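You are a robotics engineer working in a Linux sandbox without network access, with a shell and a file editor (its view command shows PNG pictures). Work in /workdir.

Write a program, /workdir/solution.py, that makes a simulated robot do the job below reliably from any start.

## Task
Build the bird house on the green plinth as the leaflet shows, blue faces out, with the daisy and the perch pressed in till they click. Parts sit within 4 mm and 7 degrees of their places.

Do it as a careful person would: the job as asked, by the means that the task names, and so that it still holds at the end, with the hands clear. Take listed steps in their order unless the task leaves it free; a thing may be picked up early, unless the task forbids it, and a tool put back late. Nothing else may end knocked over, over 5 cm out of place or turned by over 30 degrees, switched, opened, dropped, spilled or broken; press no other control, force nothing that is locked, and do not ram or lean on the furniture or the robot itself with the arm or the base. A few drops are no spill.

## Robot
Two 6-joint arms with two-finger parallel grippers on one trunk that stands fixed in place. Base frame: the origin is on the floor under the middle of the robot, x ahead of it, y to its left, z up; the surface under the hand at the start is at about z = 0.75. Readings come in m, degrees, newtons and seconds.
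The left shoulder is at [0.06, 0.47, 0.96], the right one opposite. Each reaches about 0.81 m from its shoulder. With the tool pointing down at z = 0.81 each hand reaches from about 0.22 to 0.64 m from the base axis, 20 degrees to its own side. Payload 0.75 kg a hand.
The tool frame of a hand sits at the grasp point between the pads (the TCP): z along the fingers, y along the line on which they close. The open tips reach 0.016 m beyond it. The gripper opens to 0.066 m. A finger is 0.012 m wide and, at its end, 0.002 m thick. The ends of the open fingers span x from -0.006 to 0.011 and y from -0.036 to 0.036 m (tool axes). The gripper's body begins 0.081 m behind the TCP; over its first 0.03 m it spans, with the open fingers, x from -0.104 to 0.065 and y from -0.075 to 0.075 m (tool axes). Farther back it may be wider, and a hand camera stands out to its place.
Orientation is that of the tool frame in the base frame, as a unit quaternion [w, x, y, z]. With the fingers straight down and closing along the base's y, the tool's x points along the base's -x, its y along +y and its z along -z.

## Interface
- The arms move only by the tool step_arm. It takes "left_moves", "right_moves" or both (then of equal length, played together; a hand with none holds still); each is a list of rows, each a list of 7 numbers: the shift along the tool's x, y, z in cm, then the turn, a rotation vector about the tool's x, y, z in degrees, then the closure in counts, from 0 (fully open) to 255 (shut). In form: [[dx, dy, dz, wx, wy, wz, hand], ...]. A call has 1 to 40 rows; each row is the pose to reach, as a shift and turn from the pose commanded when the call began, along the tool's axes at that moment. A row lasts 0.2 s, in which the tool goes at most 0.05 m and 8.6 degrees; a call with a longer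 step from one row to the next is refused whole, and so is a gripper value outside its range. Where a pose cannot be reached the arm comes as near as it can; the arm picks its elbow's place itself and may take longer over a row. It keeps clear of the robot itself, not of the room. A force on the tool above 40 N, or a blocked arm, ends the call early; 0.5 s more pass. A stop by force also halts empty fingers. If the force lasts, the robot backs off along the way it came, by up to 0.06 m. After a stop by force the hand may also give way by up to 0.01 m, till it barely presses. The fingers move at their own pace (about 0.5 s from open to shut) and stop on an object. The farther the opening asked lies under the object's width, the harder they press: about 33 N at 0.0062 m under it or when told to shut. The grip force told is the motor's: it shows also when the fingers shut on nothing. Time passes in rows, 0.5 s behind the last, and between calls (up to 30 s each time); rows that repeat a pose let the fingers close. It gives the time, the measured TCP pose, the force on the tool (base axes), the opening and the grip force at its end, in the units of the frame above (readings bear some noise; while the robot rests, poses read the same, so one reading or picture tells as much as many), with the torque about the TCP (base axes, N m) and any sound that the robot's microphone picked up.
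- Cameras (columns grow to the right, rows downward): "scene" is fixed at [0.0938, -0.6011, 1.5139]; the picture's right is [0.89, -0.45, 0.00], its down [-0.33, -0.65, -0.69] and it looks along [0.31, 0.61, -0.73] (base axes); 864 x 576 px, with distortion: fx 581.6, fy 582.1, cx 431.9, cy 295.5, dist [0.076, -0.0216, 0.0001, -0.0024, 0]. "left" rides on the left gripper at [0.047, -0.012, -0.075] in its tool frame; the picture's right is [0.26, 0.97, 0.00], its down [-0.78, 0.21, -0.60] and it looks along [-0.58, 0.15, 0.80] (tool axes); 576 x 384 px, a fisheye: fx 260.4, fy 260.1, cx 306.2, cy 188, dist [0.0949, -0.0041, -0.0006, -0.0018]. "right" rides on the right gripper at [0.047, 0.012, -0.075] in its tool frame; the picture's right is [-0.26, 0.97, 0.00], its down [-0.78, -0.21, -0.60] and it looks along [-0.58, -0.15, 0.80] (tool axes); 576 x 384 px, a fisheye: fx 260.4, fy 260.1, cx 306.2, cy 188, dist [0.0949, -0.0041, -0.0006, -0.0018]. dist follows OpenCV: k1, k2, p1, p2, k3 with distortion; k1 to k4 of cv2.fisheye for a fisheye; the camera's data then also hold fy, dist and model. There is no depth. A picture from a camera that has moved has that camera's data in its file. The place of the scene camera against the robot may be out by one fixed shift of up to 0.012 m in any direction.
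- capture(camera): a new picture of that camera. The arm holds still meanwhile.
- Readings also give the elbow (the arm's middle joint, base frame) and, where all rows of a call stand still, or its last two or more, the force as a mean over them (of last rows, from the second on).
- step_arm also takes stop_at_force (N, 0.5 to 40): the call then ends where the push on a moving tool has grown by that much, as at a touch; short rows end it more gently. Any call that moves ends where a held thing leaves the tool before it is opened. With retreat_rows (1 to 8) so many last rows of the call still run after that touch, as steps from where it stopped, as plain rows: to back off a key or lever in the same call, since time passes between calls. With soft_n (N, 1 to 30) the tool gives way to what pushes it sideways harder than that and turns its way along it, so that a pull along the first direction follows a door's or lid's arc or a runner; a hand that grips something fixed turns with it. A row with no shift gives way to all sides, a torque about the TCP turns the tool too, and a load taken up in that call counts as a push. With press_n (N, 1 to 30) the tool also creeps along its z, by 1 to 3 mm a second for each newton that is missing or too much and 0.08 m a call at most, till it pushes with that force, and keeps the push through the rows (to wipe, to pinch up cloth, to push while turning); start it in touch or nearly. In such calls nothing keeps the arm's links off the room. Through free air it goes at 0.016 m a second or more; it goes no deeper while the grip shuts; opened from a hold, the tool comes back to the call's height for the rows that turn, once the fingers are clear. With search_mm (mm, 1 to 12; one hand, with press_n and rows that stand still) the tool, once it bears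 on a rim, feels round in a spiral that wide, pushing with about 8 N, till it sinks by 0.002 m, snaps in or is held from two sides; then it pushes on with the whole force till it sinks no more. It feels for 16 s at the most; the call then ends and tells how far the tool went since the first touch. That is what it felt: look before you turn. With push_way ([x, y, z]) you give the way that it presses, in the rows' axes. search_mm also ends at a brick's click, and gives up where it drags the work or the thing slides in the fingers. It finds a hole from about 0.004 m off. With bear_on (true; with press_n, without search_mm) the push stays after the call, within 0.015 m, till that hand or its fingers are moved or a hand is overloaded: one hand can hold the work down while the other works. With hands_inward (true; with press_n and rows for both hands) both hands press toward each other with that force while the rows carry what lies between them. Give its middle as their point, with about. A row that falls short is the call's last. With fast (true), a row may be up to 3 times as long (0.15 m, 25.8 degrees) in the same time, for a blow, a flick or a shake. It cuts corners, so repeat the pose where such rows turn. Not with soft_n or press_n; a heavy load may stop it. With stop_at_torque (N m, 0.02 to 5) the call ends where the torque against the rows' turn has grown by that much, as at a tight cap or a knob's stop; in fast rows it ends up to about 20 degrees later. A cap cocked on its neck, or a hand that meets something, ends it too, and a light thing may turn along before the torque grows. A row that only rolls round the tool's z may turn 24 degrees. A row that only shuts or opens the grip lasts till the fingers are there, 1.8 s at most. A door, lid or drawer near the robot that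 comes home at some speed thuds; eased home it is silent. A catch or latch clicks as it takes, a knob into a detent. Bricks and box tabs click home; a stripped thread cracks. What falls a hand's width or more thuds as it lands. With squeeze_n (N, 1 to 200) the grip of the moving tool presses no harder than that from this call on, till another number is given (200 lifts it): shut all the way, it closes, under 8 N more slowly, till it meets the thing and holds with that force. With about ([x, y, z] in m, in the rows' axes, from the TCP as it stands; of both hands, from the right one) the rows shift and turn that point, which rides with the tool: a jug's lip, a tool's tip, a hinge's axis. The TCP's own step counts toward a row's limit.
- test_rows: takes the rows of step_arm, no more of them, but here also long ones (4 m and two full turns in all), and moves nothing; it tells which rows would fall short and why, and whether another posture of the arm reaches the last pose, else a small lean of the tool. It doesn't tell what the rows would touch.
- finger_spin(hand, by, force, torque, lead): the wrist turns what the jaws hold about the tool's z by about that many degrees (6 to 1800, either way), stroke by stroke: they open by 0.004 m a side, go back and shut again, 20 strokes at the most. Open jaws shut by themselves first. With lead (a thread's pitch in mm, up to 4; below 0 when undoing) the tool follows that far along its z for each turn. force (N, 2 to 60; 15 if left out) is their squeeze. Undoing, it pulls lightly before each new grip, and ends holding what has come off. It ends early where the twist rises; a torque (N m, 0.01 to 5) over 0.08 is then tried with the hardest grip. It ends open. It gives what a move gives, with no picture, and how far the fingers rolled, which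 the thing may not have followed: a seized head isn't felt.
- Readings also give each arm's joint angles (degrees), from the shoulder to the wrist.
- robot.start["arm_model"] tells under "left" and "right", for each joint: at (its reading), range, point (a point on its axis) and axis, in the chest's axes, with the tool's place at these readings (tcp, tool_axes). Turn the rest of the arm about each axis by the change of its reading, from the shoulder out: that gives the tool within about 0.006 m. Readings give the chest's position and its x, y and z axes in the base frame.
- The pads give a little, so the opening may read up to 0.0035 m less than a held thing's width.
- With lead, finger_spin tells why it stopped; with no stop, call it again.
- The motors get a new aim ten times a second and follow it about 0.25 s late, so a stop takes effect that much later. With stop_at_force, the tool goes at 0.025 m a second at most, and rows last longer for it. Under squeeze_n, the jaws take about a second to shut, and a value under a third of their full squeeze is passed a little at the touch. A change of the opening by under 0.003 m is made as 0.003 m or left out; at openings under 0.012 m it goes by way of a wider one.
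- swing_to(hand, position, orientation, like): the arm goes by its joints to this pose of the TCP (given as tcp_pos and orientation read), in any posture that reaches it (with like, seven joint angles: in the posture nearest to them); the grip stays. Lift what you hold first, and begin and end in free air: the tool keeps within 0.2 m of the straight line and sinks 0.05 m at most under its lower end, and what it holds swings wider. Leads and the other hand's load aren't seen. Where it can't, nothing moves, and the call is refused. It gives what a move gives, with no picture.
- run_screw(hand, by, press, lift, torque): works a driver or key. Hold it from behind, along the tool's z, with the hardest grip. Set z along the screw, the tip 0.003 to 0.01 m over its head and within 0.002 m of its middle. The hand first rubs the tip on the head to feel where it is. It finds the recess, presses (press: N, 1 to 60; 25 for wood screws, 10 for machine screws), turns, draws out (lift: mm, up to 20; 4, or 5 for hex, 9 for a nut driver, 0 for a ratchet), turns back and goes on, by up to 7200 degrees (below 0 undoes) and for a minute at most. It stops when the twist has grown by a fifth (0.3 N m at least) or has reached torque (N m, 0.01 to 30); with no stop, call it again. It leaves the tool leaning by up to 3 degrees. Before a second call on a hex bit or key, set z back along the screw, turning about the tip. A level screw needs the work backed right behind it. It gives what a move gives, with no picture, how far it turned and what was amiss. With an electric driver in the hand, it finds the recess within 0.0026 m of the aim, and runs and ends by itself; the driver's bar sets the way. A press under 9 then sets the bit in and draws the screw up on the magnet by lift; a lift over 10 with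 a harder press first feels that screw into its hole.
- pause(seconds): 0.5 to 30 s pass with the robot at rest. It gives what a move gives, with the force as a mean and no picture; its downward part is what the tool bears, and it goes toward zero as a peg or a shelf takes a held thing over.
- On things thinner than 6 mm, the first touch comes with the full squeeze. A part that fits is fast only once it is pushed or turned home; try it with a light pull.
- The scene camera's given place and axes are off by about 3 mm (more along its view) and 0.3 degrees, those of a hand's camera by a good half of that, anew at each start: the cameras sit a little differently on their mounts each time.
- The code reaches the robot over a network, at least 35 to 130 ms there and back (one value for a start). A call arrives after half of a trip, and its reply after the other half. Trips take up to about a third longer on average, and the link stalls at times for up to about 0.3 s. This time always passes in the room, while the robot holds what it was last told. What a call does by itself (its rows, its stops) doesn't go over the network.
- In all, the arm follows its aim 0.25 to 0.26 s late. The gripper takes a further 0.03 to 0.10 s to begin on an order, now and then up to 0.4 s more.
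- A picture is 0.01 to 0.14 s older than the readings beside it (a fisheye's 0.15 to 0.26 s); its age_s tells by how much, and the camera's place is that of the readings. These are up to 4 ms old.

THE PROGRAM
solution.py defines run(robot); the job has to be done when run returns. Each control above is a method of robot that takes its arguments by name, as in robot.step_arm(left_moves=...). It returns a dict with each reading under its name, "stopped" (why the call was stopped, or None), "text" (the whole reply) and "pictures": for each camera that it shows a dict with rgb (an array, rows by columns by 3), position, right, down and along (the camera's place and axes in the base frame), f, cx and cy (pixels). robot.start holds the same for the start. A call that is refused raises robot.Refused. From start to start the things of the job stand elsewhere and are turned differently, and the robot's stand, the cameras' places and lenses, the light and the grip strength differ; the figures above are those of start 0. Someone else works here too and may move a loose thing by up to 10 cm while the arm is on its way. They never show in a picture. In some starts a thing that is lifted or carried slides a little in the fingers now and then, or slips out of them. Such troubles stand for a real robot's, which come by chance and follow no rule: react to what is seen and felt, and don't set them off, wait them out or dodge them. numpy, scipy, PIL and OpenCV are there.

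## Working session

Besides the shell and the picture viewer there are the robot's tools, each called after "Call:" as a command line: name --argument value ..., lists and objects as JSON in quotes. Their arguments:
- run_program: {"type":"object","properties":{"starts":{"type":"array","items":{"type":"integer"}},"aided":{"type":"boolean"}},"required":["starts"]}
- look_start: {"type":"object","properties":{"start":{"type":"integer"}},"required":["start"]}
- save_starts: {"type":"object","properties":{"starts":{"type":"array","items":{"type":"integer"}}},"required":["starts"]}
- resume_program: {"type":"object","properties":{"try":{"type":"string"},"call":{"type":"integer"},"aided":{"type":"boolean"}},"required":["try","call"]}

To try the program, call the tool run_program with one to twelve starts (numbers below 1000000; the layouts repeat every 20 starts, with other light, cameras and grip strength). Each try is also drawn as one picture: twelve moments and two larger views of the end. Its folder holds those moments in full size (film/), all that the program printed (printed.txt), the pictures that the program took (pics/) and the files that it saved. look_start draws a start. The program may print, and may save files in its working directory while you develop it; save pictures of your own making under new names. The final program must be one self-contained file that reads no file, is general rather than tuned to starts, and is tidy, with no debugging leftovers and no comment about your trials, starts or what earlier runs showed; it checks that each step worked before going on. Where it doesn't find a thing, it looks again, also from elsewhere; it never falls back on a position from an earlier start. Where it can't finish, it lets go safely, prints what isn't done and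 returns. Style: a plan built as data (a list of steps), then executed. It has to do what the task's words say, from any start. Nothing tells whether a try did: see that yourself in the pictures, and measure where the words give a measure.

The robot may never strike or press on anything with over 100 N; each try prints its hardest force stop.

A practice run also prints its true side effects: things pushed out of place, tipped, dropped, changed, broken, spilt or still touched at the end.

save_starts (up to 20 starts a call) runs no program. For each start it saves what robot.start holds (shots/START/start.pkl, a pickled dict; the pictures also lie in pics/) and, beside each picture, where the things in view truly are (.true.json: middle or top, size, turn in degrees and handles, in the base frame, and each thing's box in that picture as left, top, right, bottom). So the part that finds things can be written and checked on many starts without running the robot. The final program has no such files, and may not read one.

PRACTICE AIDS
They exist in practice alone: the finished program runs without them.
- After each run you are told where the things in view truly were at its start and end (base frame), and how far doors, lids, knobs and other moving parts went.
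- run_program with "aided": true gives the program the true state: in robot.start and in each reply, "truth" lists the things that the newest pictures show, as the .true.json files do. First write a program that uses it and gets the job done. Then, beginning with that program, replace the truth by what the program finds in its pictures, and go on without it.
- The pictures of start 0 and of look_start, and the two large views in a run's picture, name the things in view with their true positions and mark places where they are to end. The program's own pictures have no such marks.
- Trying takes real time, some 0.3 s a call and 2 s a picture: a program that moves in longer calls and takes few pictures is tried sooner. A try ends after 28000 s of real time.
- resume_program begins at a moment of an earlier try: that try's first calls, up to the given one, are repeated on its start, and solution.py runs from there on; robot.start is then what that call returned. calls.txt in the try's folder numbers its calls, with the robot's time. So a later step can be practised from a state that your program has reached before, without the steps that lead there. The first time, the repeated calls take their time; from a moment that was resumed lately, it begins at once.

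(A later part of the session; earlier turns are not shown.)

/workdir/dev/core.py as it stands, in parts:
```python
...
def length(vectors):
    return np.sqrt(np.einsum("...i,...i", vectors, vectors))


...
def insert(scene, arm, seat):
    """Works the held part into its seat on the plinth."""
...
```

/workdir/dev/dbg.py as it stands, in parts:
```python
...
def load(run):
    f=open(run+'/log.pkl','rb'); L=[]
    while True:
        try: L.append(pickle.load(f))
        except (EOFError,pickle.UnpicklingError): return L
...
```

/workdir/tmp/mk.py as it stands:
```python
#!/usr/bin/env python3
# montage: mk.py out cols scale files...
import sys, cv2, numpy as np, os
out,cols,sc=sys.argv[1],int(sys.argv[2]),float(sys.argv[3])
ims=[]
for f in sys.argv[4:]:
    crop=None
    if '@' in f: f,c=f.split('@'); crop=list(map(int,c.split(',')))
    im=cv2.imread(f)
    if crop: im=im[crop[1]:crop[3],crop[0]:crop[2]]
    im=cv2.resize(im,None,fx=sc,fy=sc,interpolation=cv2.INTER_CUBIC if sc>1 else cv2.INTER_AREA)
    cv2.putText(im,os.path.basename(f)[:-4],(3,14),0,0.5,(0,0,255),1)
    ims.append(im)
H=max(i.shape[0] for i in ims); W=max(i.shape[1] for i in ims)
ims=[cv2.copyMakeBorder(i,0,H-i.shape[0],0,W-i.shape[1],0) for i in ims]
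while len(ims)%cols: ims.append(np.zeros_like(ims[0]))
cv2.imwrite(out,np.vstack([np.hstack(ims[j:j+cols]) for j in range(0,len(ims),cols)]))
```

View /workdir/runs/041_start8/film.png

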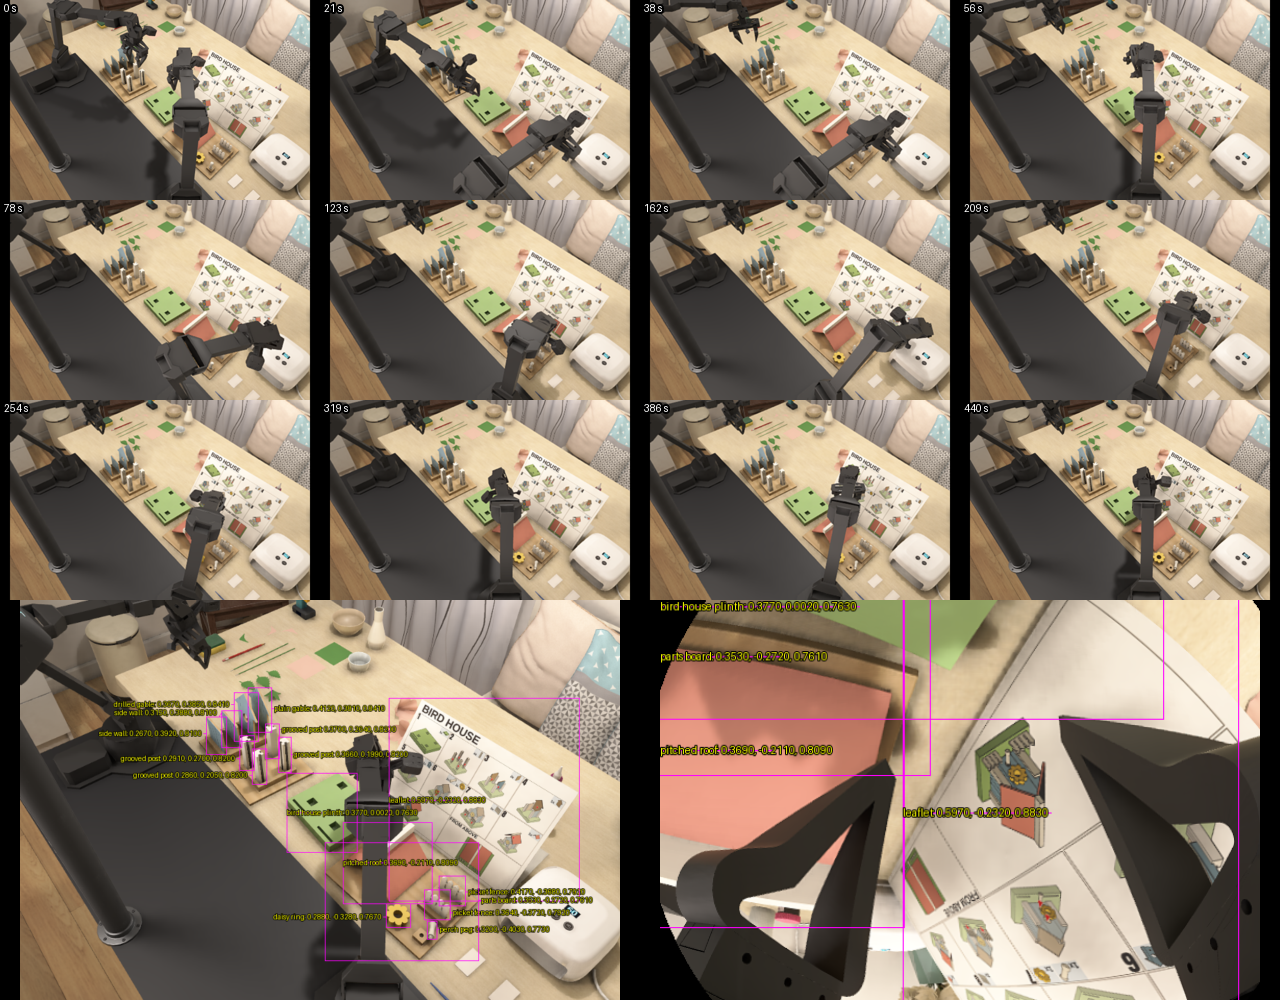

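```bash
cd /workdir && F=runs/041_start8/film; python3 -c "
from PIL import Image; print(Image.open('$F/00_0s.png').size)"; python3 tmp/mk.py tmp/a.jpg 4 2 $F/00_0s.png@470,380,640,540 $F/03_56s.png@470,380,640,540 $F/06_162s.png@470,380,640,540 $F/07_209s.png@470,380,640,540 $F/08_254s.png@470,380,640,540 $F/09_319s.png@470,380,640,540 $F/10_386s.png@470,380,640,540 $F/11_440s.png@470,380,640,540; cat dev/dbg.py
```

```text
(640, 400)
import pickle, numpy as np, cv2
from core import *
np.set_printoptions(precision=2,suppress=True,linewidth=200)
def load(run):
    f=open(run+'/log.pkl','rb'); L=[]
    while True:
        try: L.append(pickle.load(f))
        except (EOFError,pickle.UnpicklingError): return L
class Fake:
    def __init__(s,start): s.start=start
def wire(im,view,shape,M,col,sc):
    for pl in shape.solids:
        V=[]
        from itertools import combinations
        n=len(pl)
        if n>16: continue
        for c in combinations(range(n),3):
            A=pl[list(c),:3]
            if abs(np.linalg.det(A))>1e-4:
                p=np.linalg.solve(A,-pl[list(c),3])
                if (pl[:,:3]@p+pl[:,3]).max()<1e-6: V.append((p,set(np.nonzero(abs(pl[:,:3]@p+pl[:,3])<1e-6)[0])))
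        for (p,a),(q,b) in combinations(V,2):
            if len(a&b)>=2:
                P=carry(M,np.linspace(p,q,30))
                if P[:,2].min()>-0.02: cv2.polylines(im,[np.int32(((view.project(P)+.5)*sc-.5)*8)],False,col,1,cv2.LINE_AA,3)
def overlay(scene,view,arm,sc=2,things=None,hands=False):
    im=cv2.resize(np.uint8(view.rgb[...,::-1]),None,fx=sc,fy=sc,interpolation=cv2.INTER_CUBIC)
    eye=inverse(arm.camera.pose())
    for t in things or scene.things:
        if not t.known: continue
        M=eye@t.pose(); P,_=view.outline(t.shape,M,scene.screens(arm,t),gap=3)
        for u in view.project(carry(M,P)): cv2.circle(im,tuple(np.int32(((u+.5)*sc-.5)*8).tolist()),5,(0,0,255),-1,cv2.LINE_AA,3)
    if hands:
        for a in scene.arms:
            for sh,T in (a.pieces()[1:3] if a is arm else a.pieces()): wire(im,view,sh,eye@T,(0,255,0),sc)
    return im
def P(x,y,z,yaw): return shift([x,y,z])@turn(Z,yaw*DEG)
def setup0(scene):
    flat=spread([1,1,.05],[.02,.02,.5])
    def add(k,par,T,s): t=scene.add(k); t.put(par,T,s); return t
    pl=add('plinth',None,P(.429,.044,.75,-77),flat); bl=add('left board',None,P(.423,.336,.75,-84),flat); br=add('right board',None,P(.432,-.233,.75,-90),flat)
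    for (x,y),yaw in zip(POST_RACK,(0,90,0,-90)): add('post',bl,bl.pose()@P(x*MM,y*MM,.013,yaw),spread(.3,.7))
    for (x,y),k in zip(PANEL_RACK,('wall','wall','drilled gable','plain gable')): add(k,bl,bl.pose()@P(x*MM,y*MM,.013,0),spread(.5,[2.5,.2,.5]))
    for x,y in FENCE_RACK: add('fence',br,br.pose()@P(x*MM,y*MM,.013,0),spread(.5,[2.5,.2,.5]))
    add('roof',br,P(.452,-.173,.759,-90),flat); add('daisy',br,P(.364,-.285,.759,-90),flat*[1,1,1,1,1,20])
    add('perch',br,P(.351,-.373,.767,79+180)@turn(X,90*DEG)@shift([0,0,-.0245]),spread(1,[1,1,0.1]))
def replay(L,scene,cb):
    for i,(n,kw,r) in enumerate(L):
        if 'left_tcp_pos' in r and i:
            for a in scene.arms: a.note(r)
        for a in scene.arms:
            if a.name in r['pictures']: cb(i,a,View(r['pictures'][a.name],a.cast),r['pictures'][a.name])
class Log:
    def __init__(s,robot): s.robot=robot; s.start=robot.start; s.Refused=robot.Refused; s.hook=lambda r:0; s.f=open('log.pkl','wb'); pickle.dump(('start',{},robot.start),s.f); s.n=0
    def __getattr__(s,n):
        def f(**kw):
            r=getattr(s.robot,n)(**kw); s.n+=1; pickle.dump((n,kw,{**r,'pictures':{}}),s.f); s.f.flush(); s.hook(r)
            for line in r['text'].split('\n'):
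                if any(w in line for w in('sound','click','thud','stopped','heard','out of reach')): say(f'[{s.n}] >>>',line)
            return r
        return f
import core, time
OUT=[None]
def say(*a):
    if OUT[0] is None: OUT[0]=open('out.txt','w')
    print(*a,file=OUT[0],flush=True)
def report(sc):
    for t in sc.things:
        if t.known:
            T=t.pose(); say(f'  {t.kind:14s}',(t.middle()*1e3).round(1),f'yaw {heading(T)/DEG:.1f} z-axis',T[:3,2].round(2))
def trace(robot):
    o=Scene.observe
    def observe(s,arms,doubtful=()):
        P_=o(s,arms,doubtful)
        for p in P_: say(f'[{robot.n}] {p.arm.name[0]} pic',' '.join(f"{t.kind.replace(' ','')[:6]}:{m.edges}/{m.edge_share:.2f}{'' if m.good else f'!{m.colour_share:.1f}'}" for t,m in p.matches.items() if m and m.edges>14))
        return P_
    Scene.observe=observe
    se=core.search
    def search(sc,t,*a,**k):
        t0=time.time(); r=se(sc,t,*a,**k); say(f'[{robot.n}] search {t.kind} {time.time()-t0:.0f}s',[(round(float(s),1),len(f),(carry(f[0],t.shape.middle[None])[0]*1e3).round().tolist()) for s,f in r[:3]]); return r
    core.search=search
def save(sc,name):
    robot=sc.robot; sc.robot=None
    pickle.dump(sc,open(name,'wb')); sc.robot=robot
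def resume(robot,name):
    robot=Log(robot); trace(robot); sc=pickle.load(open(name,'rb')); sc.robot=robot
    for t in sc.things: t.shape=SHAPES[t.kind]
    sc.clicks=getattr(sc,'clicks',0)
    for a in sc.arms:
        a.adrift=getattr(a,'adrift',False)
        if a.grip and not hasattr(a.grip,'standoff'): g=a.grip; a.grip=Grip(g.pose,g.width,g.opening,.045,0.)
    import re; robot.n=int(re.findall(r'state(\d+)',name)[0]); return sc
def rel(T):
    t=twist(T); return f'{(t[:3]*1e3).round(2)}mm {(t[3:]/DEG).round(2)}deg'
def snap(sc,arm,name,things=None):
    p,=sc.observe([arm]); cv2.imwrite(f'{name}.png',overlay(sc,p.view,arm,things=things)); return p
GAB=at(0,-35,26)
SEATS=[('post',at(-50,65,6,-90)),('post',at(50,65,6,180)),('post',at(-50,-35,6,0)),('post',at(50,-35,6,90)),
('wall',at(-50,15,26,-90)),('wall',at(50,15,26,90)),('plain gable',at(0,65,26,180)),('drilled gable',GAB),
('perch',GAB@at(0,2,25)@UPRIGHT),('daisy',GAB@at(0,2,70)@UPRIGHT),('fence',at(-56,-71,6)),('fence',at(56,-71,6)),('roof',at(0,15,108.5))]
def where(e):
    M=inverse(e.target(0))@e.part.pose(); p=(carry(M,e.corner[None])[0]-e.corner)*1e3; p[2]-=e.fit.depth
    return f'{p.round(1)}{(twist(M)[3:]/DEG).round(1)}'.replace('  ',' ').replace('[ ','[')
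def trace_fit(robot,detail=False):
    def wrap(name):
        o=getattr(Entry,name)
        def f(s,*a,**k):
            r=o(s,*a,**k); LAST[0]=s; say(f'[{robot.n}]   {name}',s.sides[:2] if name=='hover' else '',where(s)); return r
        setattr(Entry,name,f)
    for n in ('hover','enter','push_home')+(('press',) if detail else ()): wrap(n)
    pr=Arm.press
    def press(s,poses,force,point):
        pr(s,poses,force,point)
        if length(force)>2.9 and not point.any():
            R=LAST[0].target(0)[:3,:3]; o=s.scene.other(s)
            say(f'[{robot.n}]    F {length(force):.0f}',where(LAST[0]),(s.reply[s.name+'_ft_force']@R).round(0),(o.reply[o.name+'_ft_force']@R).round(0),(o.hand.pose()[:3,3]@R*1e3).round(1))
    Arm.press=press
    st=core.steadying
    def steadying(sc,e):
        g,h=st(sc,e); say('  steady',g.kind,desc(h)); return g,h
    core.steadying=steadying
    m=core.measure
    def measure(sc,arm,seat,part):
        pl=sc.all('plinth')[0]; b=part.local.copy(); p0=pl.pose(); m(sc,arm,seat,part)
        d=twist(shift(-PAD)@part.local@inverse(b)@shift(PAD))
        say(f'[{robot.n}]   seen',where(LAST[0]) if LAST[0] and LAST[0].part is part else '',f'slip {(d[:3]*1e3).round(1)}{(d[3:]/DEG).round(1)} plinth {(twist(inverse(p0)@pl.pose())[[0,1,5]]*[1e3,1e3,57.3]).round(1)}',rel(inverse(GAB)@seat.base.local) if seat.base is not pl else '')
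    core.measure=measure
LAST=[None]
def desc(h):
    g=h.pose; p=(g@np.r_[PAD,1])[:3]*1e3
    return f'{np.degrees(np.arccos(np.clip(-g[2,2],-1,1))):.0f}deg@{p.round()}w{h.width*1e3:.0f}'


def instrument(robot,sc,done):
    """full-run logging: steps, ways, troubles, truth moves, friction data, saved states"""
    trace_fit(robot); T0=time.time()
    def stamp(): return f'[{robot.n}] {time.time()-T0:.0f}s'
    sc.cpu=time.process_time()
    def keep(): sc.done=[PLAN.index(s) for s in done]; save(sc,f'state{robot.n}.pkl')
    for C in (Chore,Mount):
        def do(s,scene,o=C.do):
            keep(); i=PLAN.index(s); say(f'=== {stamp()} step {i} {s.name} cpu {time.process_time():.0f}')
            if i>=STOP[0] or len(FAILS)>=MAXFAIL[0]: raise SystemExit
            try: o(s,scene)
            except Trouble as e: say(f'!!! {stamp()}',e); FAILS.append(i); raise
            if i==0: report(scene)
            if i>1:
                p=s.occupant(scene,.05,1); w,a=s.seat(scene).error(p) if p else (9,9); say(f'  final {w*1e3:.1f}mm {a/DEG:.1f}deg', '' if s.holds(scene) else 'OFF')
        C.do=do
    def wrap(name,after=None,before=None):
        o=getattr(core,name)
        def f(*a,**k):
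            t=time.time()
            if before: say(f'  {stamp()} {name}',before(*a))
            try: r=o(*a,**k)
            except Trouble as e: say(f'  {stamp()} {name} failed:',e); raise
            if after: say(f'  {stamp()} {name} ({time.time()-t:.0f}s)',after(r,*a))
            return r
        setattr(core,name,f)
    way=lambda w,*a: f'{w.cost:.1f} '+(f'{w.arm.name} {desc(w.grip)} > {w.next_grip and desc(w.next_grip)}' if w.arm else '')
    wrap('way_from_table',way); wrap('way_from_hand',way)
    wrap('best_stand',lambda T,*a:f'{T[:2,3].round(3)} {heading(T)/DEG:.0f}')
    wrap('stroke',lambda r,*a:f'{r[0].name} {desc(r[1])} {r[2][0][:2,3].round(3)} {heading(r[2][0])/DEG:.0f} -> {r[2][-1][:2,3].round(3)} {heading(r[2][-1])/DEG:.0f}')
    wrap('pick_up',lambda r,sc,w:rel(w.grip.pose@w.part.local)+f' w{w.arm.opening*1e3:.1f}')
    wrap('hand_over',lambda r,sc,w:rel(w.next_grip.pose@w.part.local)+f' w{sc.other(w.arm).opening*1e3:.1f}')
    wrap('hunt',lambda r,sc,t,*a:(t.middle()*1e3).round(),lambda sc,t,c,*a:f'{t.kind} {(c*1e3).round()}')
    wrap('is_there',lambda r,sc,t:f'{t.kind} {r}'); wrap('find_in_hand',lambda r,sc,a:rel(a.grip.pose@a.load.local))
    rc=core.recover
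    def recover(scene,e):
        keep(); say(f'  {stamp()} recover')
        try: rc(scene,e)
        except Trouble as e2:
            say(f'!!! {stamp()} recovering',e2); FAILS.extend([-1,-1])
            if len(FAILS)>=MAXFAIL[0]: raise SystemExit
            raise
    core.recover=recover
    fo=Arm.follow; F=open('follow.pkl','wb')
    def follow(s,joints,push=0.0,relax=True):
        q0=s.linkage.read.copy(); tr=s.trim.copy(); left=fo(s,joints,push,relax)
        if relax: pickle.dump((robot.n,s.name,q0,s.to_readings(joints),left,tr,s.linkage.weight(s.linkage.read),s.load and s.load.kind,getattr(s,'aims',None)),F); F.flush()
        return left
    Arm.follow=follow
    se=Arm.send
    def send(s,aims,**k): s.aims=np.array(aims); se(s,aims,**k)
    Arm.send=send
    last={}
    def truth(r):
        for t in r.get('truth') or []:
            if 'centre' not in t: continue
            c=np.array(t['centre']); L=last.setdefault(t['name'],[])
            if not any(length(c-p)<.006 for p in L):
                kinds=[k for k in SHAPES if k.split()[-1] in t['name']]
                mine=[th for th in sc.things if th.kind in kinds and th.known]
                if mine and not any(a.load in mine for a in sc.arms) and not any(length(th.middle()-c)<.022 for th in mine): say(f'  [{robot.n}] TRUTH',t['name'],(c*1e3).round(),t.get('yaw'),t.get('tilt'))
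                L.append(c); del L[:-8]
    robot.hook=truth
STOP=[99]; FAILS=[]; MAXFAIL=[5]
def whole(robot,state=None,stop=99):
    STOP[0]=stop
    if state: sc=resume(robot,state); robot=sc.robot; done={PLAN[i] for i in sc.done}
    else: robot=Log(robot); trace(robot); sc=Scene(robot); done=set()
    instrument(robot,sc,done)
    try: execute(sc,done)
    except SystemExit: return
    stand_back(sc)
    left=[PLAN.index(s) for s in PLAN if s not in done or not s.holds(sc)]; say('LEFT',left); print('left',left)
    for s in PLAN[2:]:
        p=s.occupant(sc,.05,1)
        if p: w,a=s.seat(sc).error(p); say(f'  {s.kind} {w*1e3:.1f}mm {a/DEG:.1f}deg')
```

View /workdir/tmp/a.jpg

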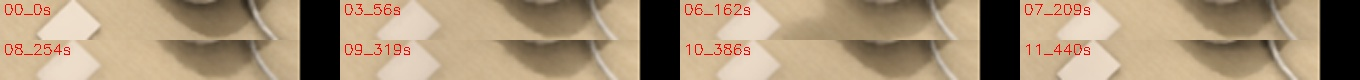

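```bash
cd /workdir && F=runs/041_start8/film; C=360,280,480,380; python3 tmp/mk.py tmp/a.jpg 4 3 $F/00_0s.png@$C $F/01_21s.png@$C $F/03_56s.png@$C $F/04_78s.png@$C $F/06_162s.png@$C $F/08_254s.png@$C $F/09_319s.png@$C $F/11_440s.png@$C; grep TRUTH runs/041_start8/out.txt; python3 - <<E
import sys; sys.path.insert(0,'dev')
from dbg import *
L=load('runs/041_start8')
last=None
for i,(n,kw,r) in enumerate(L):
    for t in r.get('truth') or []:
        if 'perch' in t['name']:
            c=np.array(t['centre'])
            if last is None or length(c-last)>0.001: print(i,n,r.get('clock'),c,{k:v for k,v in t.items() if k not in('name','centre','box')}); last=c
E
```

```text
0 start 0.0 [ 0.29 -0.4   0.79] {'size': [0.016, 0.016, 0.049], 'yaw': -86.0, 'tilt': 0, 'foot_top_z': [0.766, 0.815]}
55 step_arm 133.5 [ 0.32 -0.4   0.77] {'size': [0.016, 0.016, 0.049], 'yaw': -93.0, 'tilt': 108, 'foot_top_z': [0.755, 0.79]}
```

View /workdir/tmp/a.jpg

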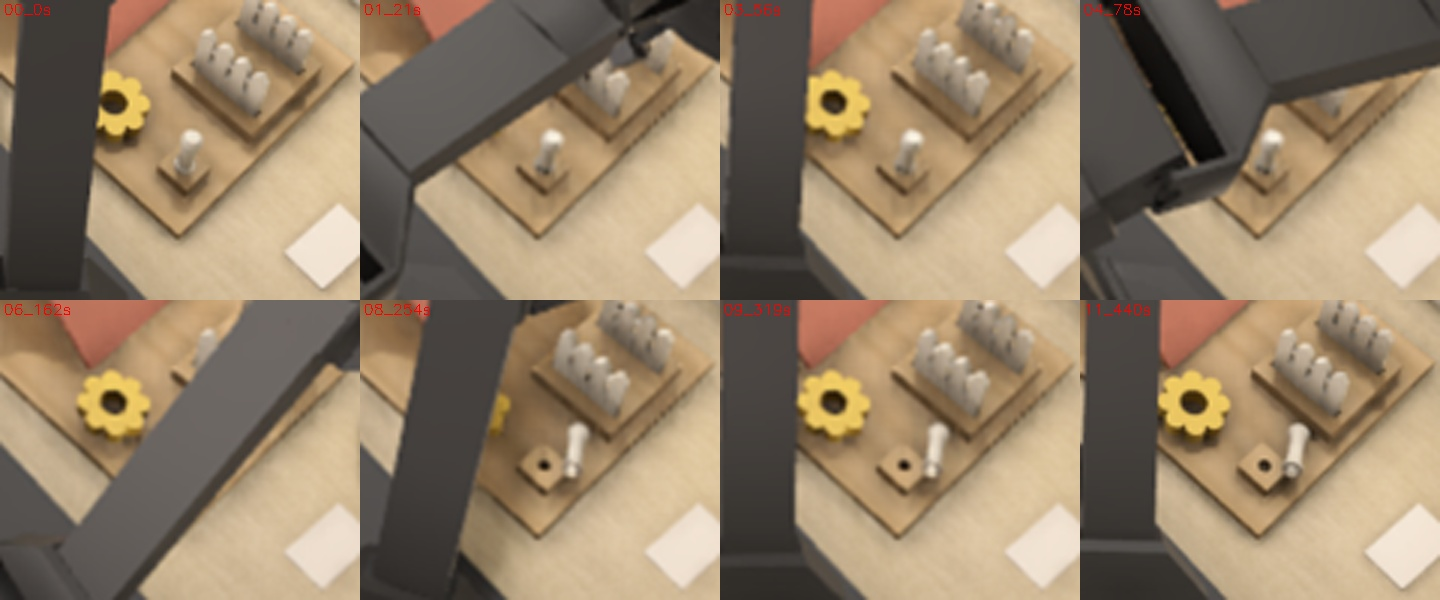

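```bash
cd /workdir && python3 - <<E
import sys; sys.path.insert(0,'dev')
from dbg import *
L=load('runs/041_start8')
for i in range(47,58):
    n,kw,r=L[i]
    if 'right_tcp_pos' in r: print(i,n,r.get('clock'),np.array(r['right_tcp_pos'])*1e3,r.get('stopped'))
E
cat tmp/lay.py; cat src/20_shapes.py | sed -n 95,260p
```

```text
47 pause 88.5 [ 471.8 -625.7 1005.9] None
49 step_arm 123.0 [ 313.1 -344.7  860.3] None
50 pause 124.6 [ 313.1 -344.7  860.4] None
52 step_arm 128.5 [ 277.5 -332.   828.8] None
53 pause 130.1 [ 277.5 -332.   828.8] None
55 step_arm 133.5 [ 296.8 -380.2  832.2] None
56 pause 135.1 [ 297.1 -380.2  832.3] None
import cv2, numpy as np, json
for i in range(20):
    T={}
    c=json.load(open(f'shots/{i}/pics/000_scene.json'))
    print(i,c['position'],c['along'],c['f'])
    for cam in ('scene','left','right'):
        for t in json.load(open(f'shots/{i}/pics/000_{cam}.true.json'))['things']:
            T[(t['name'],tuple(t['centre']))]=t
    print('   ',' | '.join(f"{t['name'].split()[0][:3]}{t['name'].split()[-1][:4]} {t['centre'][0]:.3f},{t['centre'][1]:.3f},{t['centre'][2]:.3f} {t.get('yaw','-')}/{t.get('tilt','-')}" for k,t in T.items()))
                for u in self.stations(0, length(sides[k])):
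                    self.spot(frame, points[k] + unit(points[[k + 1]] - points[k]) * u, normals[k], colour)
            if k and normals[k - 1] @ (points[k + 1] - points[k]) < 0:
                self.edge(frame, points[k], ahead @ points[k], half @ normals[k - 1], half @ normals[k], ROUNDED)
        return self

    def stations(self, start, end):
        count = max(1, round((end - start) / self.spacing))
        return start + (np.arange(count) + 0.5) * (end - start) / count

    def done(self):
        """Turns the drawing into arrays in metres."""
        if self.edges:
            a, b, self.normal_1, self.normal_2, self.kind = map(np.array, zip(*self.edges))
            self.start, self.end = a * MM, b * MM
            spots, normals, colours = map(np.array, zip(*self.spots))
            bare = self.distance((spots + normals) * MM) > -0.5 * MM
            self.spots, self.spot_normals, self.colours = spots[bare] * MM, normals[bare], colours[bare]
            self.size = length(np.ptp(self.spots, axis=0)) / 2
        skin = np.array(self.skin)
        first = np.unique(np.round(skin / self.spacing), axis=0, return_index=True)[1]
        self.skin = skin[np.union1d(first, ConvexHull(skin).vertices)] * MM
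        self.middle = (self.skin.min(0) + self.skin.max(0)) / 2
        self.radius = length(self.skin - self.middle).max()
        return self

    def joined(self, members):
        """This shape together with others, which are (shape, pose) pairs."""
        whole, members = copy(self), [(self, SAME), *members]
        for name in ("start", "end", "spots", "skin"):
            setattr(whole, name, np.concatenate([carry(T, getattr(s, name)) for s, T in members]))
        for name in ("normal_1", "normal_2", "spot_normals"):
            setattr(whole, name, np.concatenate([getattr(s, name) @ T[:3, :3].T for s, T in members]))
        for name in ("kind", "colours"):
            setattr(whole, name, np.concatenate([getattr(s, name) for s, _ in members]))
        whole.solids = [planes @ inverse(T) for s, T in members for planes in s.solids]
        whole.radius = length(whole.skin - whole.middle).max()
        return whole

    def distance(self, points):
        """No more than the distance of points from the shape; below zero inside it."""
        return np.min([(points @ s[:, :3].T + s[:, 3]).max(-1) for s in self.solids], axis=0)

    def depth(self, origin, rays, grown=0.0):
        """At what multiple of each ray the shape is met first."""
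        nearest = np.full(len(rays), np.inf)
        for planes in self.solids:
            height, slope = planes[:, :3] @ origin + planes[:, 3] - grown, rays @ planes[:, :3].T
            at = -height / np.where(slope == 0, 1e-12, slope)
            enter = np.where(slope < 0, at, 0).max(1)
            leave = np.where(slope < 0, np.inf, at).min(1)
            nearest = np.where(np.maximum(enter, 0) < leave, np.minimum(nearest, enter), nearest)
        return nearest


SOCKETS = [(-50, 65), (50, 65), (-50, -35), (50, -35)]
SLOTS = [(-56, -71), (56, -71)]
POST_RACK = [(40, -40), (40, 40), (105, -40), (105, 40)]
PANEL_RACK = [(-80, -72), (-80, -24), (-80, 24), (-80, 72)]
FENCE_RACK = [(100, 5.5), (100, 58.5)]


def draw_post():
    outline = [(-11, -11), (11, -11), (11, -3.6), (6, -3.6), (6, 3.6), (11, 3.6), (11, 11),
               (3.6, 11), (3.6, 6), (-3.6, 6), (-3.6, 11), (-11, 11)]
    pieces = [rectangle(-2.5, -2.5, 17, 17), rectangle(0, -7.3, 22, 7.4),
              rectangle(-7.3, 0, 7.4, 22), rectangle(7.3, 7.3, 7.4, 7.4)]
    return Shape().prism(outline, 0, 115, WHITE, pieces=pieces)


def draw_wall():
    outline = mirrored([(40, 0), (43, 3), (43, 92), (40, 95)])
    stripes = [((x, 2), (x, 93)) for x in (-26, -8.7, 8.7, 26)]
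    return Shape().prism(outline, -3, 3, WOOD, UPRIGHT, top=BLUE, stripes=stripes)


def draw_gable(holes, stripes):
    outline = mirrored([(43, 0), (43, 95), (61, 95), (0, 156)])
    pieces = [rectangle(0, 50, 86, 100), mirrored([(61, 95), (0, 156)])]
    return Shape().prism(outline, -3, 3, WOOD, UPRIGHT, top=BLUE, pieces=pieces, holes=holes,
                         stripes=[((x, 2), (x, 150 - abs(x))) for x in stripes])


def draw_fence():
    outline = mirrored([(30, 0), (30, 52), (24, 58), (18, 52), (18, 45), (14, 45), (14, 52),
                        (8, 58), (2, 52), (2, 45)])
    picket = mirrored([(6, 0), (6, 52), (0, 58)])
    pieces = [rectangle(0, 22.5, 60, 45)] + [picket + [x, 0] for x in (-24, -8, 8, 24)]
    return Shape(6).prism(outline, -3, 3, WHITE, UPRIGHT, pieces=pieces,
                          holes=[rectangle(x, 31.5, 4, 15) for x in (-16, 0, 16)])


def draw_daisy():
    petals, bore = circle(0, 0, 19, 8), [circle(0, 0, 10.3)]
    outline = np.concatenate([arc(*petal, 8.1, 45 * i + np.linspace(-80, 80, 8)) for i, petal in enumerate(petals)])
    pieces = [petals] + [circle(*petal, 8, 8) for petal in petals]
    shape = Shape(5).prism(outline, 5, 17, YELLOW, pieces=pieces, holes=bore, kind=ROUNDED)
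    return shape.prism(circle(0, 0, 13), 0, 5, YELLOW, holes=bore, kind=ROUNDED)


def draw_perch():
    profile = [(0, 0), (4, 0), (4, 5), (7.5, 5), (7.5, 8), (5.6, 9.5), (5.6, 36), (8, 40), (8, 45), (5, 49), (0, 49)]
    shape = Shape(5).lathe(profile, WHITE)
    for radius, z0, z1 in ((4, 0, 5), (7.5, 5, 8.5), (5.6, 8.5, 36)):
        shape.block(circle(0, 0, radius, 8), z0, z1)
    return shape.solid(np.concatenate([level(circle(0, 0, r, 8), z) for r, z in profile[6:]]))


def draw_roof():
    slope = np.array([(74.5, 0.5), (78, 4), (0, 82), (0, 75)])
    shape = Shape(10).prism(mirrored([(0, 75), (74.5, 0.5), (78, 4), (0, 82)]), -74, 74, RED, UPRIGHT,
                            pieces=[slope, slope * [-1, 1]])
    return shape.prism(rectangle(0, 88, 14, 24), -76, 76, WHITE, UPRIGHT)


def draw_boards():
    left = Shape(20).prism(rectangle(0, 0, 300, 210), 0, 9, WOOD)
    left.prism(rectangle(-80, 0, 110, 176), 9, 31, WOOD).prism(rectangle(72.5, 0, 109, 124), 9, 27, WOOD)
    right = Shape(20).prism(rectangle(0, 0, 300, 210), 0, 9, WOOD).prism(rectangle(100, 31, 76, 86), 9, 23, WOOD)
    right.prism(rectangle(120, -66, 28, 28), 9, 21, WOOD, sockets=[circle(120, -66, 4.6, 12)])
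    return left, right


def draw_plinth():
    sockets = [rectangle(*at, 22.3, 22.3) for at in SOCKETS] + [rectangle(*at, 60.4, 6.4) for at in SLOTS]
    return Shape(14).prism(rectangle(0, 0, 190, 170), 0, 26, GREEN, sockets=sockets)


def draw_leaflet():
    leaflet = Shape(30).prism(rectangle(0, 148.5, 420, 297), -3, 0, WHITE, shift(-96 * Y) @ turn(X, 63 * DEG))
    return leaflet.solid(np.array([(x, y, z) for x in (-210, 210) for y, z in ((-104, 0), (96, 0), (38, 258))]))


def draw_lamp():
    """The lamp is known by its display and its two keys."""
    def rounded(width, depth, radius):
        corners = rectangle(0, 0, width - 2 * radius, depth - 2 * radius)
        return np.concatenate([arc(*at, radius, 90 * i + np.array([180, 210, 240, 270])) for i, at in enumerate(corners)])

    marks = [rectangle(0, -8, 30, 16), circle(-15, -43, 9.3, 12), circle(15, -43, 9.3, 12)]
    lamp = Shape(30).solid(np.r_[level(rounded(224, 196, 45), 0), level(rounded(216, 192, 45), 70),
                                 level(rounded(184, 170, 35), 99)])
    for mark in marks:
        for a, b in zip(mark, np.roll(mark, -1, 0)):
            lamp.edge(SAME, [*a, 99], [*b, 99], Z, Z)
        lamp.spot(SAME, level(0.3 * mark.mean(0) + 0.7 * mark, 99), Z, BLACK)
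    lamp.spot(SAME, level(circle(0, -30, 45, 24), 99), Z, WHITE)
    return lamp


SHAPES = {name: shape.done() for name, shape in {
    "plinth": draw_plinth(),
    "post": draw_post(),
    "wall": draw_wall(),
    "plain gable": draw_gable([], (-26, -8.7, 8.7, 26)),
    "drilled gable": draw_gable([circle(0, 70, 13.7), circle(0, 25, 4.4, 12)], (-26, 26)),
    "fence": draw_fence(),
    "daisy": draw_daisy(),
    "perch": draw_perch(),
    "roof": draw_roof(),
    "leaflet": draw_leaflet(),
    "lamp": draw_lamp(),
    **dict(zip(("left board", "right board"), draw_boards())),
}.items()}
```

```bash
cd /workdir && cat src/30_vision.py
```

```text
# ------------------------------------------------------------------------------------------ vision

# Each paint's mean and spread of (log red/green, log blue/green), under neutral light.
PAINTS = {GREEN: (-0.10, -0.43, 0.08, 0.16), BLUE: (-0.09, 0.0, 0.08, 0.10), RED: (0.50, -0.20, 0.14, 0.10),
          YELLOW: (0.20, -1.05, 0.10, 0.32), WHITE: (0.08, -0.13, 0.07, 0.10), WOOD: (0.22, -0.35, 0.08, 0.12)}
TABLE_HUE = (0.10, -0.21)
TONES = np.float32([[0.33, 0.33, 0.33], [0.9, -0.9, 0], [0.45, 0.45, -0.9]])
IMAGE_CIRCLE = 298


def camera_reading(picture):
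    u, _, v = np.linalg.svd(np.c_[picture["right"], picture["down"], picture["along"]])
    return pose(u @ v, picture["position"])


@dataclass
class Match:
    """A shape fitted to a picture: its pose before the camera, and how well the picture bears it out."""
    pose: np.ndarray
    information: np.ndarray
    gradient: np.ndarray
    edges: int
    edge_share: float
    colour_share: float
    score: float

    @property
    def good(self):
        plain = self.edges > 35 and self.edge_share > 0.72
        return plain or (self.edges >= 15 and self.edge_share > 0.5 and self.colour_share > np.clip(1.05 - self.edge_share, 0.2, 0.4))


class View:
    """One picture of a hand's fisheye camera. All poses here are in the camera's frame.

    The cast is the light's hue. If it is not known, the picture is taken to be mostly table top.
    """

    def __init__(self, picture, cast=None):
        self.picture, self.rgb = picture, picture["rgb"].astype(np.float32)
        self.size = np.array(self.rgb.shape[1::-1])
        self.focal = np.array([picture["f"], picture["fy"]])
        self.centre = np.array([picture["cx"], picture["cy"]])
        self.lens = np.array(picture["dist"], float)
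        self.tones = self.rgb @ TONES.T
        logs = np.log(cv2.GaussianBlur(self.rgb, (0, 0), 1) + 4)
        self.hues = logs[..., [0, 2]] - logs[..., [1]]
        lit = (self.rgb.min(-1) > 80) & (self.rgb.max(-1) < 253)
        self.cast = cast = np.median(self.hues[lit], axis=0) - TABLE_HUE if cast is None else cast
        self.paints = np.array([np.exp(-0.5 * (((self.hues - cast - p[:2]) / p[2:]) ** 2).sum(-1) / 2.5)
                                for p in map(np.array, PAINTS.values())]) * (self.rgb.max(-1) > 55)
        self.paints = np.r_[self.paints, [np.clip(1.6 - self.rgb.max(-1) / 150, 0, 1)]]
        self.slopes = None

    def project(self, points):
        radius = np.hypot(points[..., 0], points[..., 1]) + 1e-9
        angle = np.minimum(np.arctan2(radius, points[..., 2]), 1.5)
        bent = angle * np.polyval([*self.lens[::-1], 1], angle * angle)
        return points[..., :2] * (bent / radius)[..., None] * self.focal + self.centre

    def rays(self, pixels):
        plane = (pixels - self.centre) / self.focal
        angles = np.linspace(0, 1.5, 300)
        angle = np.interp(length(plane), angles * np.polyval([*self.lens[::-1], 1], angles ** 2), angles)
        return np.concatenate([unit(plane) * np.sin(angle)[..., None], np.cos(angle)[..., None]], -1)

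    def shows(self, pixels):
        framed = ((pixels > 3) & (pixels < self.size - 4)).all(-1)
        return framed & (length(pixels - self.centre) < IMAGE_CIRCLE)

    def cells(self, pixels):
        u, v = np.moveaxis(np.clip(np.rint(pixels).astype(int), 0, self.size - 1), -1, 0)
        return v, u

    def visible(self, points, screens):
        """Which points show in the picture. Screens are (shape, pose, growth) of what may hide them."""
        clear = self.shows(self.project(points))
        for shape, M, grown in screens:
            local = inverse(M)
            which = np.nonzero(clear)[0]
            rays, middle = points[which], carry(M, shape.middle[None])[0]
            nearest = rays * np.clip(rays @ middle / (rays * rays).sum(1), 0, 1)[:, None]
            which = which[length(nearest - middle) < shape.radius + grown]
            if len(which):
                clear[which] = shape.depth(local[:3, 3], points[which] @ local[:3, :3].T, grown) > 1
        return clear

    def outline(self, shape, M, screens, gap=4):
        """Points on the visible edges, `gap` pixels apart, and the edges that they lie on."""
        toward = unit(inverse(M)[:3, 3] - (shape.start + shape.end) / 2)
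        facing_1, facing_2 = (shape.normal_1 * toward).sum(1), (shape.normal_2 * toward).sum(1)
        rim = (facing_1 > 0) != (facing_2 > 0)
        crease = (np.minimum(facing_1, facing_2) > 0.12) & (shape.kind != ROUNDED)
        span = length(self.project(carry(M, shape.start)) - self.project(carry(M, shape.end))).clip(0, 600)
        counts = np.diff(np.floor(np.cumsum(span * (rim | crease)) / gap), prepend=0).astype(int)
        edges = np.repeat(np.arange(len(counts)), counts)
        part = (np.arange(len(edges)) - (np.cumsum(counts) - counts)[edges] + 0.5) / counts[edges]
        points = shape.start[edges] + (shape.end - shape.start)[edges] * part[:, None]
        seen = self.visible(carry(M, points), screens + [(shape, M, -0.3 * MM)])
        return points[seen], edges[seen]

    def patches(self, shape, M, screens):
        """The visible spots' pixels and paints."""
        front = (unit(inverse(M)[:3, 3] - shape.spots) * shape.spot_normals).sum(1) > 0.2
        points = carry(M, shape.spots[front])
        seen = self.visible(points, screens + [(shape, M, -0.3 * MM)])
        return self.cells(self.project(points[seen])), shape.colours[front][seen]

    def offsets(self, pixels, normals, stripe, reach):
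        """How far along its normal each point lies from the likeliest edge, and that edge's weight."""
        steps = np.arange(-np.ceil(reach) - 2, np.ceil(reach) + 2.1, 0.5)
        profile = 0
        for side in (-1.3, 0, 1.3):
            grid = (pixels + side * normals[:, ::-1] * [1, -1])[:, None] + steps[:, None] * normals[:, None]
            profile = profile + cv2.remap(self.tones, np.float32(grid), None, cv2.INTER_LINEAR,
                                          borderMode=cv2.BORDER_REPLICATE) / 3
        slope = length(profile[:, 5:-1] + profile[:, 4:-2] - profile[:, 2:-4] - profile[:, 1:-5]) / 2
        groove = profile[:, :-6, 0] + profile[:, 6:, 0] - 2 * profile[:, 3:-3, 0]
        strength = np.where(stripe[:, None], groove, slope)
        before, here, after, steps = strength[:, :-2], strength[:, 1:-1], strength[:, 2:], steps[4:-4]
        peaks = (here > before) & (here >= after) & (here > 5)
        liking = peaks * np.minimum(here, 25) * np.exp(-(steps / reach) ** 2)
        best = np.arange(len(pixels)), liking.argmax(1)
        bend = np.minimum(before[best] - 2 * here[best] + after[best], -1e-6)
        offset = steps[best[1]] + 0.25 * (before[best] - after[best]) / bend
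        return offset * peaks[best], np.minimum(here[best] / 20, 1) * peaks[best]

    def fit(self, shape, M, expected, covariance, screens, reaches, gap=4):
        """Moves a shape from pose M onto the picture's edges, weighing what was expected of it."""
        prior = np.linalg.inv(covariance)
        for reach in reaches:
            points, edges = self.outline(shape, M, screens, gap)
            if len(points) < 8:
                return Match(M, 0 * prior, np.zeros(6), len(points), 0, 0, 0)
            pixels = self.project(carry(M, points))
            moves = np.stack([self.project(carry(M, points + 1e-5 * e)) - pixels for e in (X, Y, Z)], -1) / 1e-5
            along = unit((moves @ (shape.end - shape.start)[edges, :, None])[..., 0])
            normals = along[:, ::-1] * [1, -1]
            across = (normals[:, None] @ moves)[:, 0]
            rows = np.c_[across, np.cross(points, across) * [1, 1, not shape.round]]
            offset, weight = self.offsets(pixels, normals, shape.kind[edges] == STRIPE, reach)
            shared = 0.15 ** 2 + (0.08 * MM * length(across)) ** 2
            alike = len(edges) / 2 if shape.size < 0.04 else np.bincount(edges)[edges]
            weight = weight / (0.35 ** 2 + alike * shared)
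            astray, step = twist(inverse(expected) @ M), np.zeros(6)
            for tolerance in reach * np.array([0.8, 0.4, 0.25, 0.25]):
                trust = weight / (1 + ((offset - rows @ step) / tolerance) ** 2) ** 2
                information, gradient = rows.T @ (rows * trust[:, None]), rows.T @ (trust * offset)
                step = np.linalg.solve(information + prior, gradient - prior @ astray)
            M = M @ motion(step)
        hits = (weight > 0) * np.exp(-((offset - rows @ step) / 1.1) ** 4)
        share = np.average(hits, weights=np.bincount(edges)[edges] ** -0.5)
        cells, colours = self.patches(shape, M, screens)
        colour = self.paints[(colours, *cells)].mean() if len(colours) >= 3 else 0.5
        astray = twist(inverse(expected) @ M)
        score = (share + 0.6 * colour - 0.75) * np.sqrt(len(hits)) - 0.03 * astray @ prior @ astray
        return Match(M, information, gradient - information @ step, len(hits), share, colour, score)

    def depth_map(self, screens):
        """The distance to the nearest screen, for every fourth pixel."""
        grid = np.stack(np.meshgrid(*(np.arange(2, n, 4.0) for n in self.size)), -1)
        rays = self.rays(grid).reshape(-1, 3)
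        depth = np.where(self.shows(grid).ravel(), np.inf, 0)
        for shape, M, grown in screens:
            local, middle = inverse(M), carry(M, shape.middle[None])[0]
            near = length(rays * np.maximum(rays @ middle, 0)[:, None] - middle) < shape.radius + grown
            met = shape.depth(local[:3, 3], rays[near] @ local[:3, :3].T, grown)
            depth[near] = np.minimum(depth[near], met)
        return depth.reshape(grid.shape[:2])

    def edge_maps(self):
        """For eight directions, how plainly an edge runs across that direction near each pixel."""
        if self.slopes is None:
            smooth = cv2.GaussianBlur(self.tones, (0, 0), 1)
            dx, dy = cv2.Sobel(smooth, -1, 1, 0) / 4, cv2.Sobel(smooth, -1, 0, 1) / 4
            slopes = np.array([length(dx * c + dy * s) for c, s in np.float32(circle(0, 0, 1, 16)[:8])])
            top = slopes.max(0) + 1e-3
            self.slopes = np.array([cv2.GaussianBlur((s / top) ** 6 * np.minimum(top / 15, 1), (0, 0), 1.5)
                                    for s in slopes])
            self.slopes -= 0.5 * self.slopes.mean(0)
        return self.slopes

    def rate(self, shape, poses, depth, spots, marks):
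        """A quick score for each of many poses, from so many of the spots and edges that face the camera."""
        eyes = inverse(poses)[:, :3, 3]

        def facing(points, normals):
            return eyes @ normals.T > (points * normals).sum(1)

        def drawn(weights, count):
            total = np.cumsum(weights + 1e-9).reshape(weights.shape)
            aims = total[:, -1:] - (weights + 1e-9).sum(1, keepdims=True) * (np.arange(count) + 0.5) / count
            return np.searchsorted(total.ravel(), aims) % weights.shape[1]

        def look_up(points):
            points = carry(poses, points).astype(np.float32)
            pixels = self.project(points)
            v, u = self.cells(pixels)
            return pixels, (v, u), self.shows(pixels) & (length(points) < depth[v // 4, u // 4] + 4 * MM)

        some = np.random.default_rng(0).permutation(len(shape.spots))[:4 * spots]
        pick = some[drawn(facing(shape.spots[some], shape.spot_normals[some]), spots)]
        _, cells, seen = look_up(shape.spots[pick])
        score = np.where(seen, self.paints[(shape.colours[pick], *cells)], 0.4).mean(1)
        if not marks:
            return score
        spans = shape.end - shape.start
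        one, two = facing(shape.start, shape.normal_1), facing(shape.start, shape.normal_2)
        pick = drawn(((one != two) + 0.5 * (one & two & (shape.kind == SHARP))) * np.sqrt(length(spans)), marks)
        points = shape.start[pick] + spans[pick] * (np.arange(marks)[:, None] * 0.618 % 0.8 + 0.1)
        pixels, cells, seen = look_up(points)
        along = look_up(points + 3e-4 * unit(spans)[pick])[0] - pixels
        direction = np.rint(np.arctan2(along[..., 0], -along[..., 1]) * 8 / np.pi).astype(int) % 8
        return 0.6 * score + 1.5 * np.where(seen, self.edge_maps()[(direction, *cells)], 0.1).mean(1)


def shortlist(shape, poses, sights, count, gap, scatter=None):
    """The best few of many poses, a gap apart from one another. A sight is (view, base in camera, screens).

    Scatter takes poses and gives others near them, by which the best ones are bettered.
    """
    depths = [view.depth_map(screens) for view, _, screens in sights]

    def scores(poses, *effort):
        return np.concatenate([sum(view.rate(shape, eye @ chunk, depth, *effort) for (view, eye, _), depth in zip(sights, depths))
                               for chunk in np.array_split(poses, len(poses) // 2000 + 1)])

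    while len(poses) > 2500:
        marks = min(60, 800000 // len(poses))
        ranking = np.argsort(-scores(poses, max(6, marks // 2), marks * (marks >= 8)))
        poses = poses[ranking[:min(70000, len(poses) // 5)]]
    poses = poses[np.argsort(-scores(poses, 40, 80))]
    corners = carry(poses, shape.middle + 0.6 * shape.size * np.r_[np.eye(3), -np.eye(3)])
    chosen = []
    while len(poses) and len(chosen) < count:
        chosen.append(poses[0])
        other = length(corners - corners[0]).max(1) > gap
        poses, corners = poses[other], corners[other]
    chosen = np.array(chosen)
    for _ in range(2 if scatter else 0):
        near = np.concatenate([chosen[:, None], scatter(np.repeat(chosen, 60, 0)).reshape(-1, 60, 4, 4)], 1)
        chosen = near[np.arange(len(near)), scores(near.reshape(-1, 4, 4), 24, 60).reshape(len(near), -1).argmax(1)]
    return chosen
```

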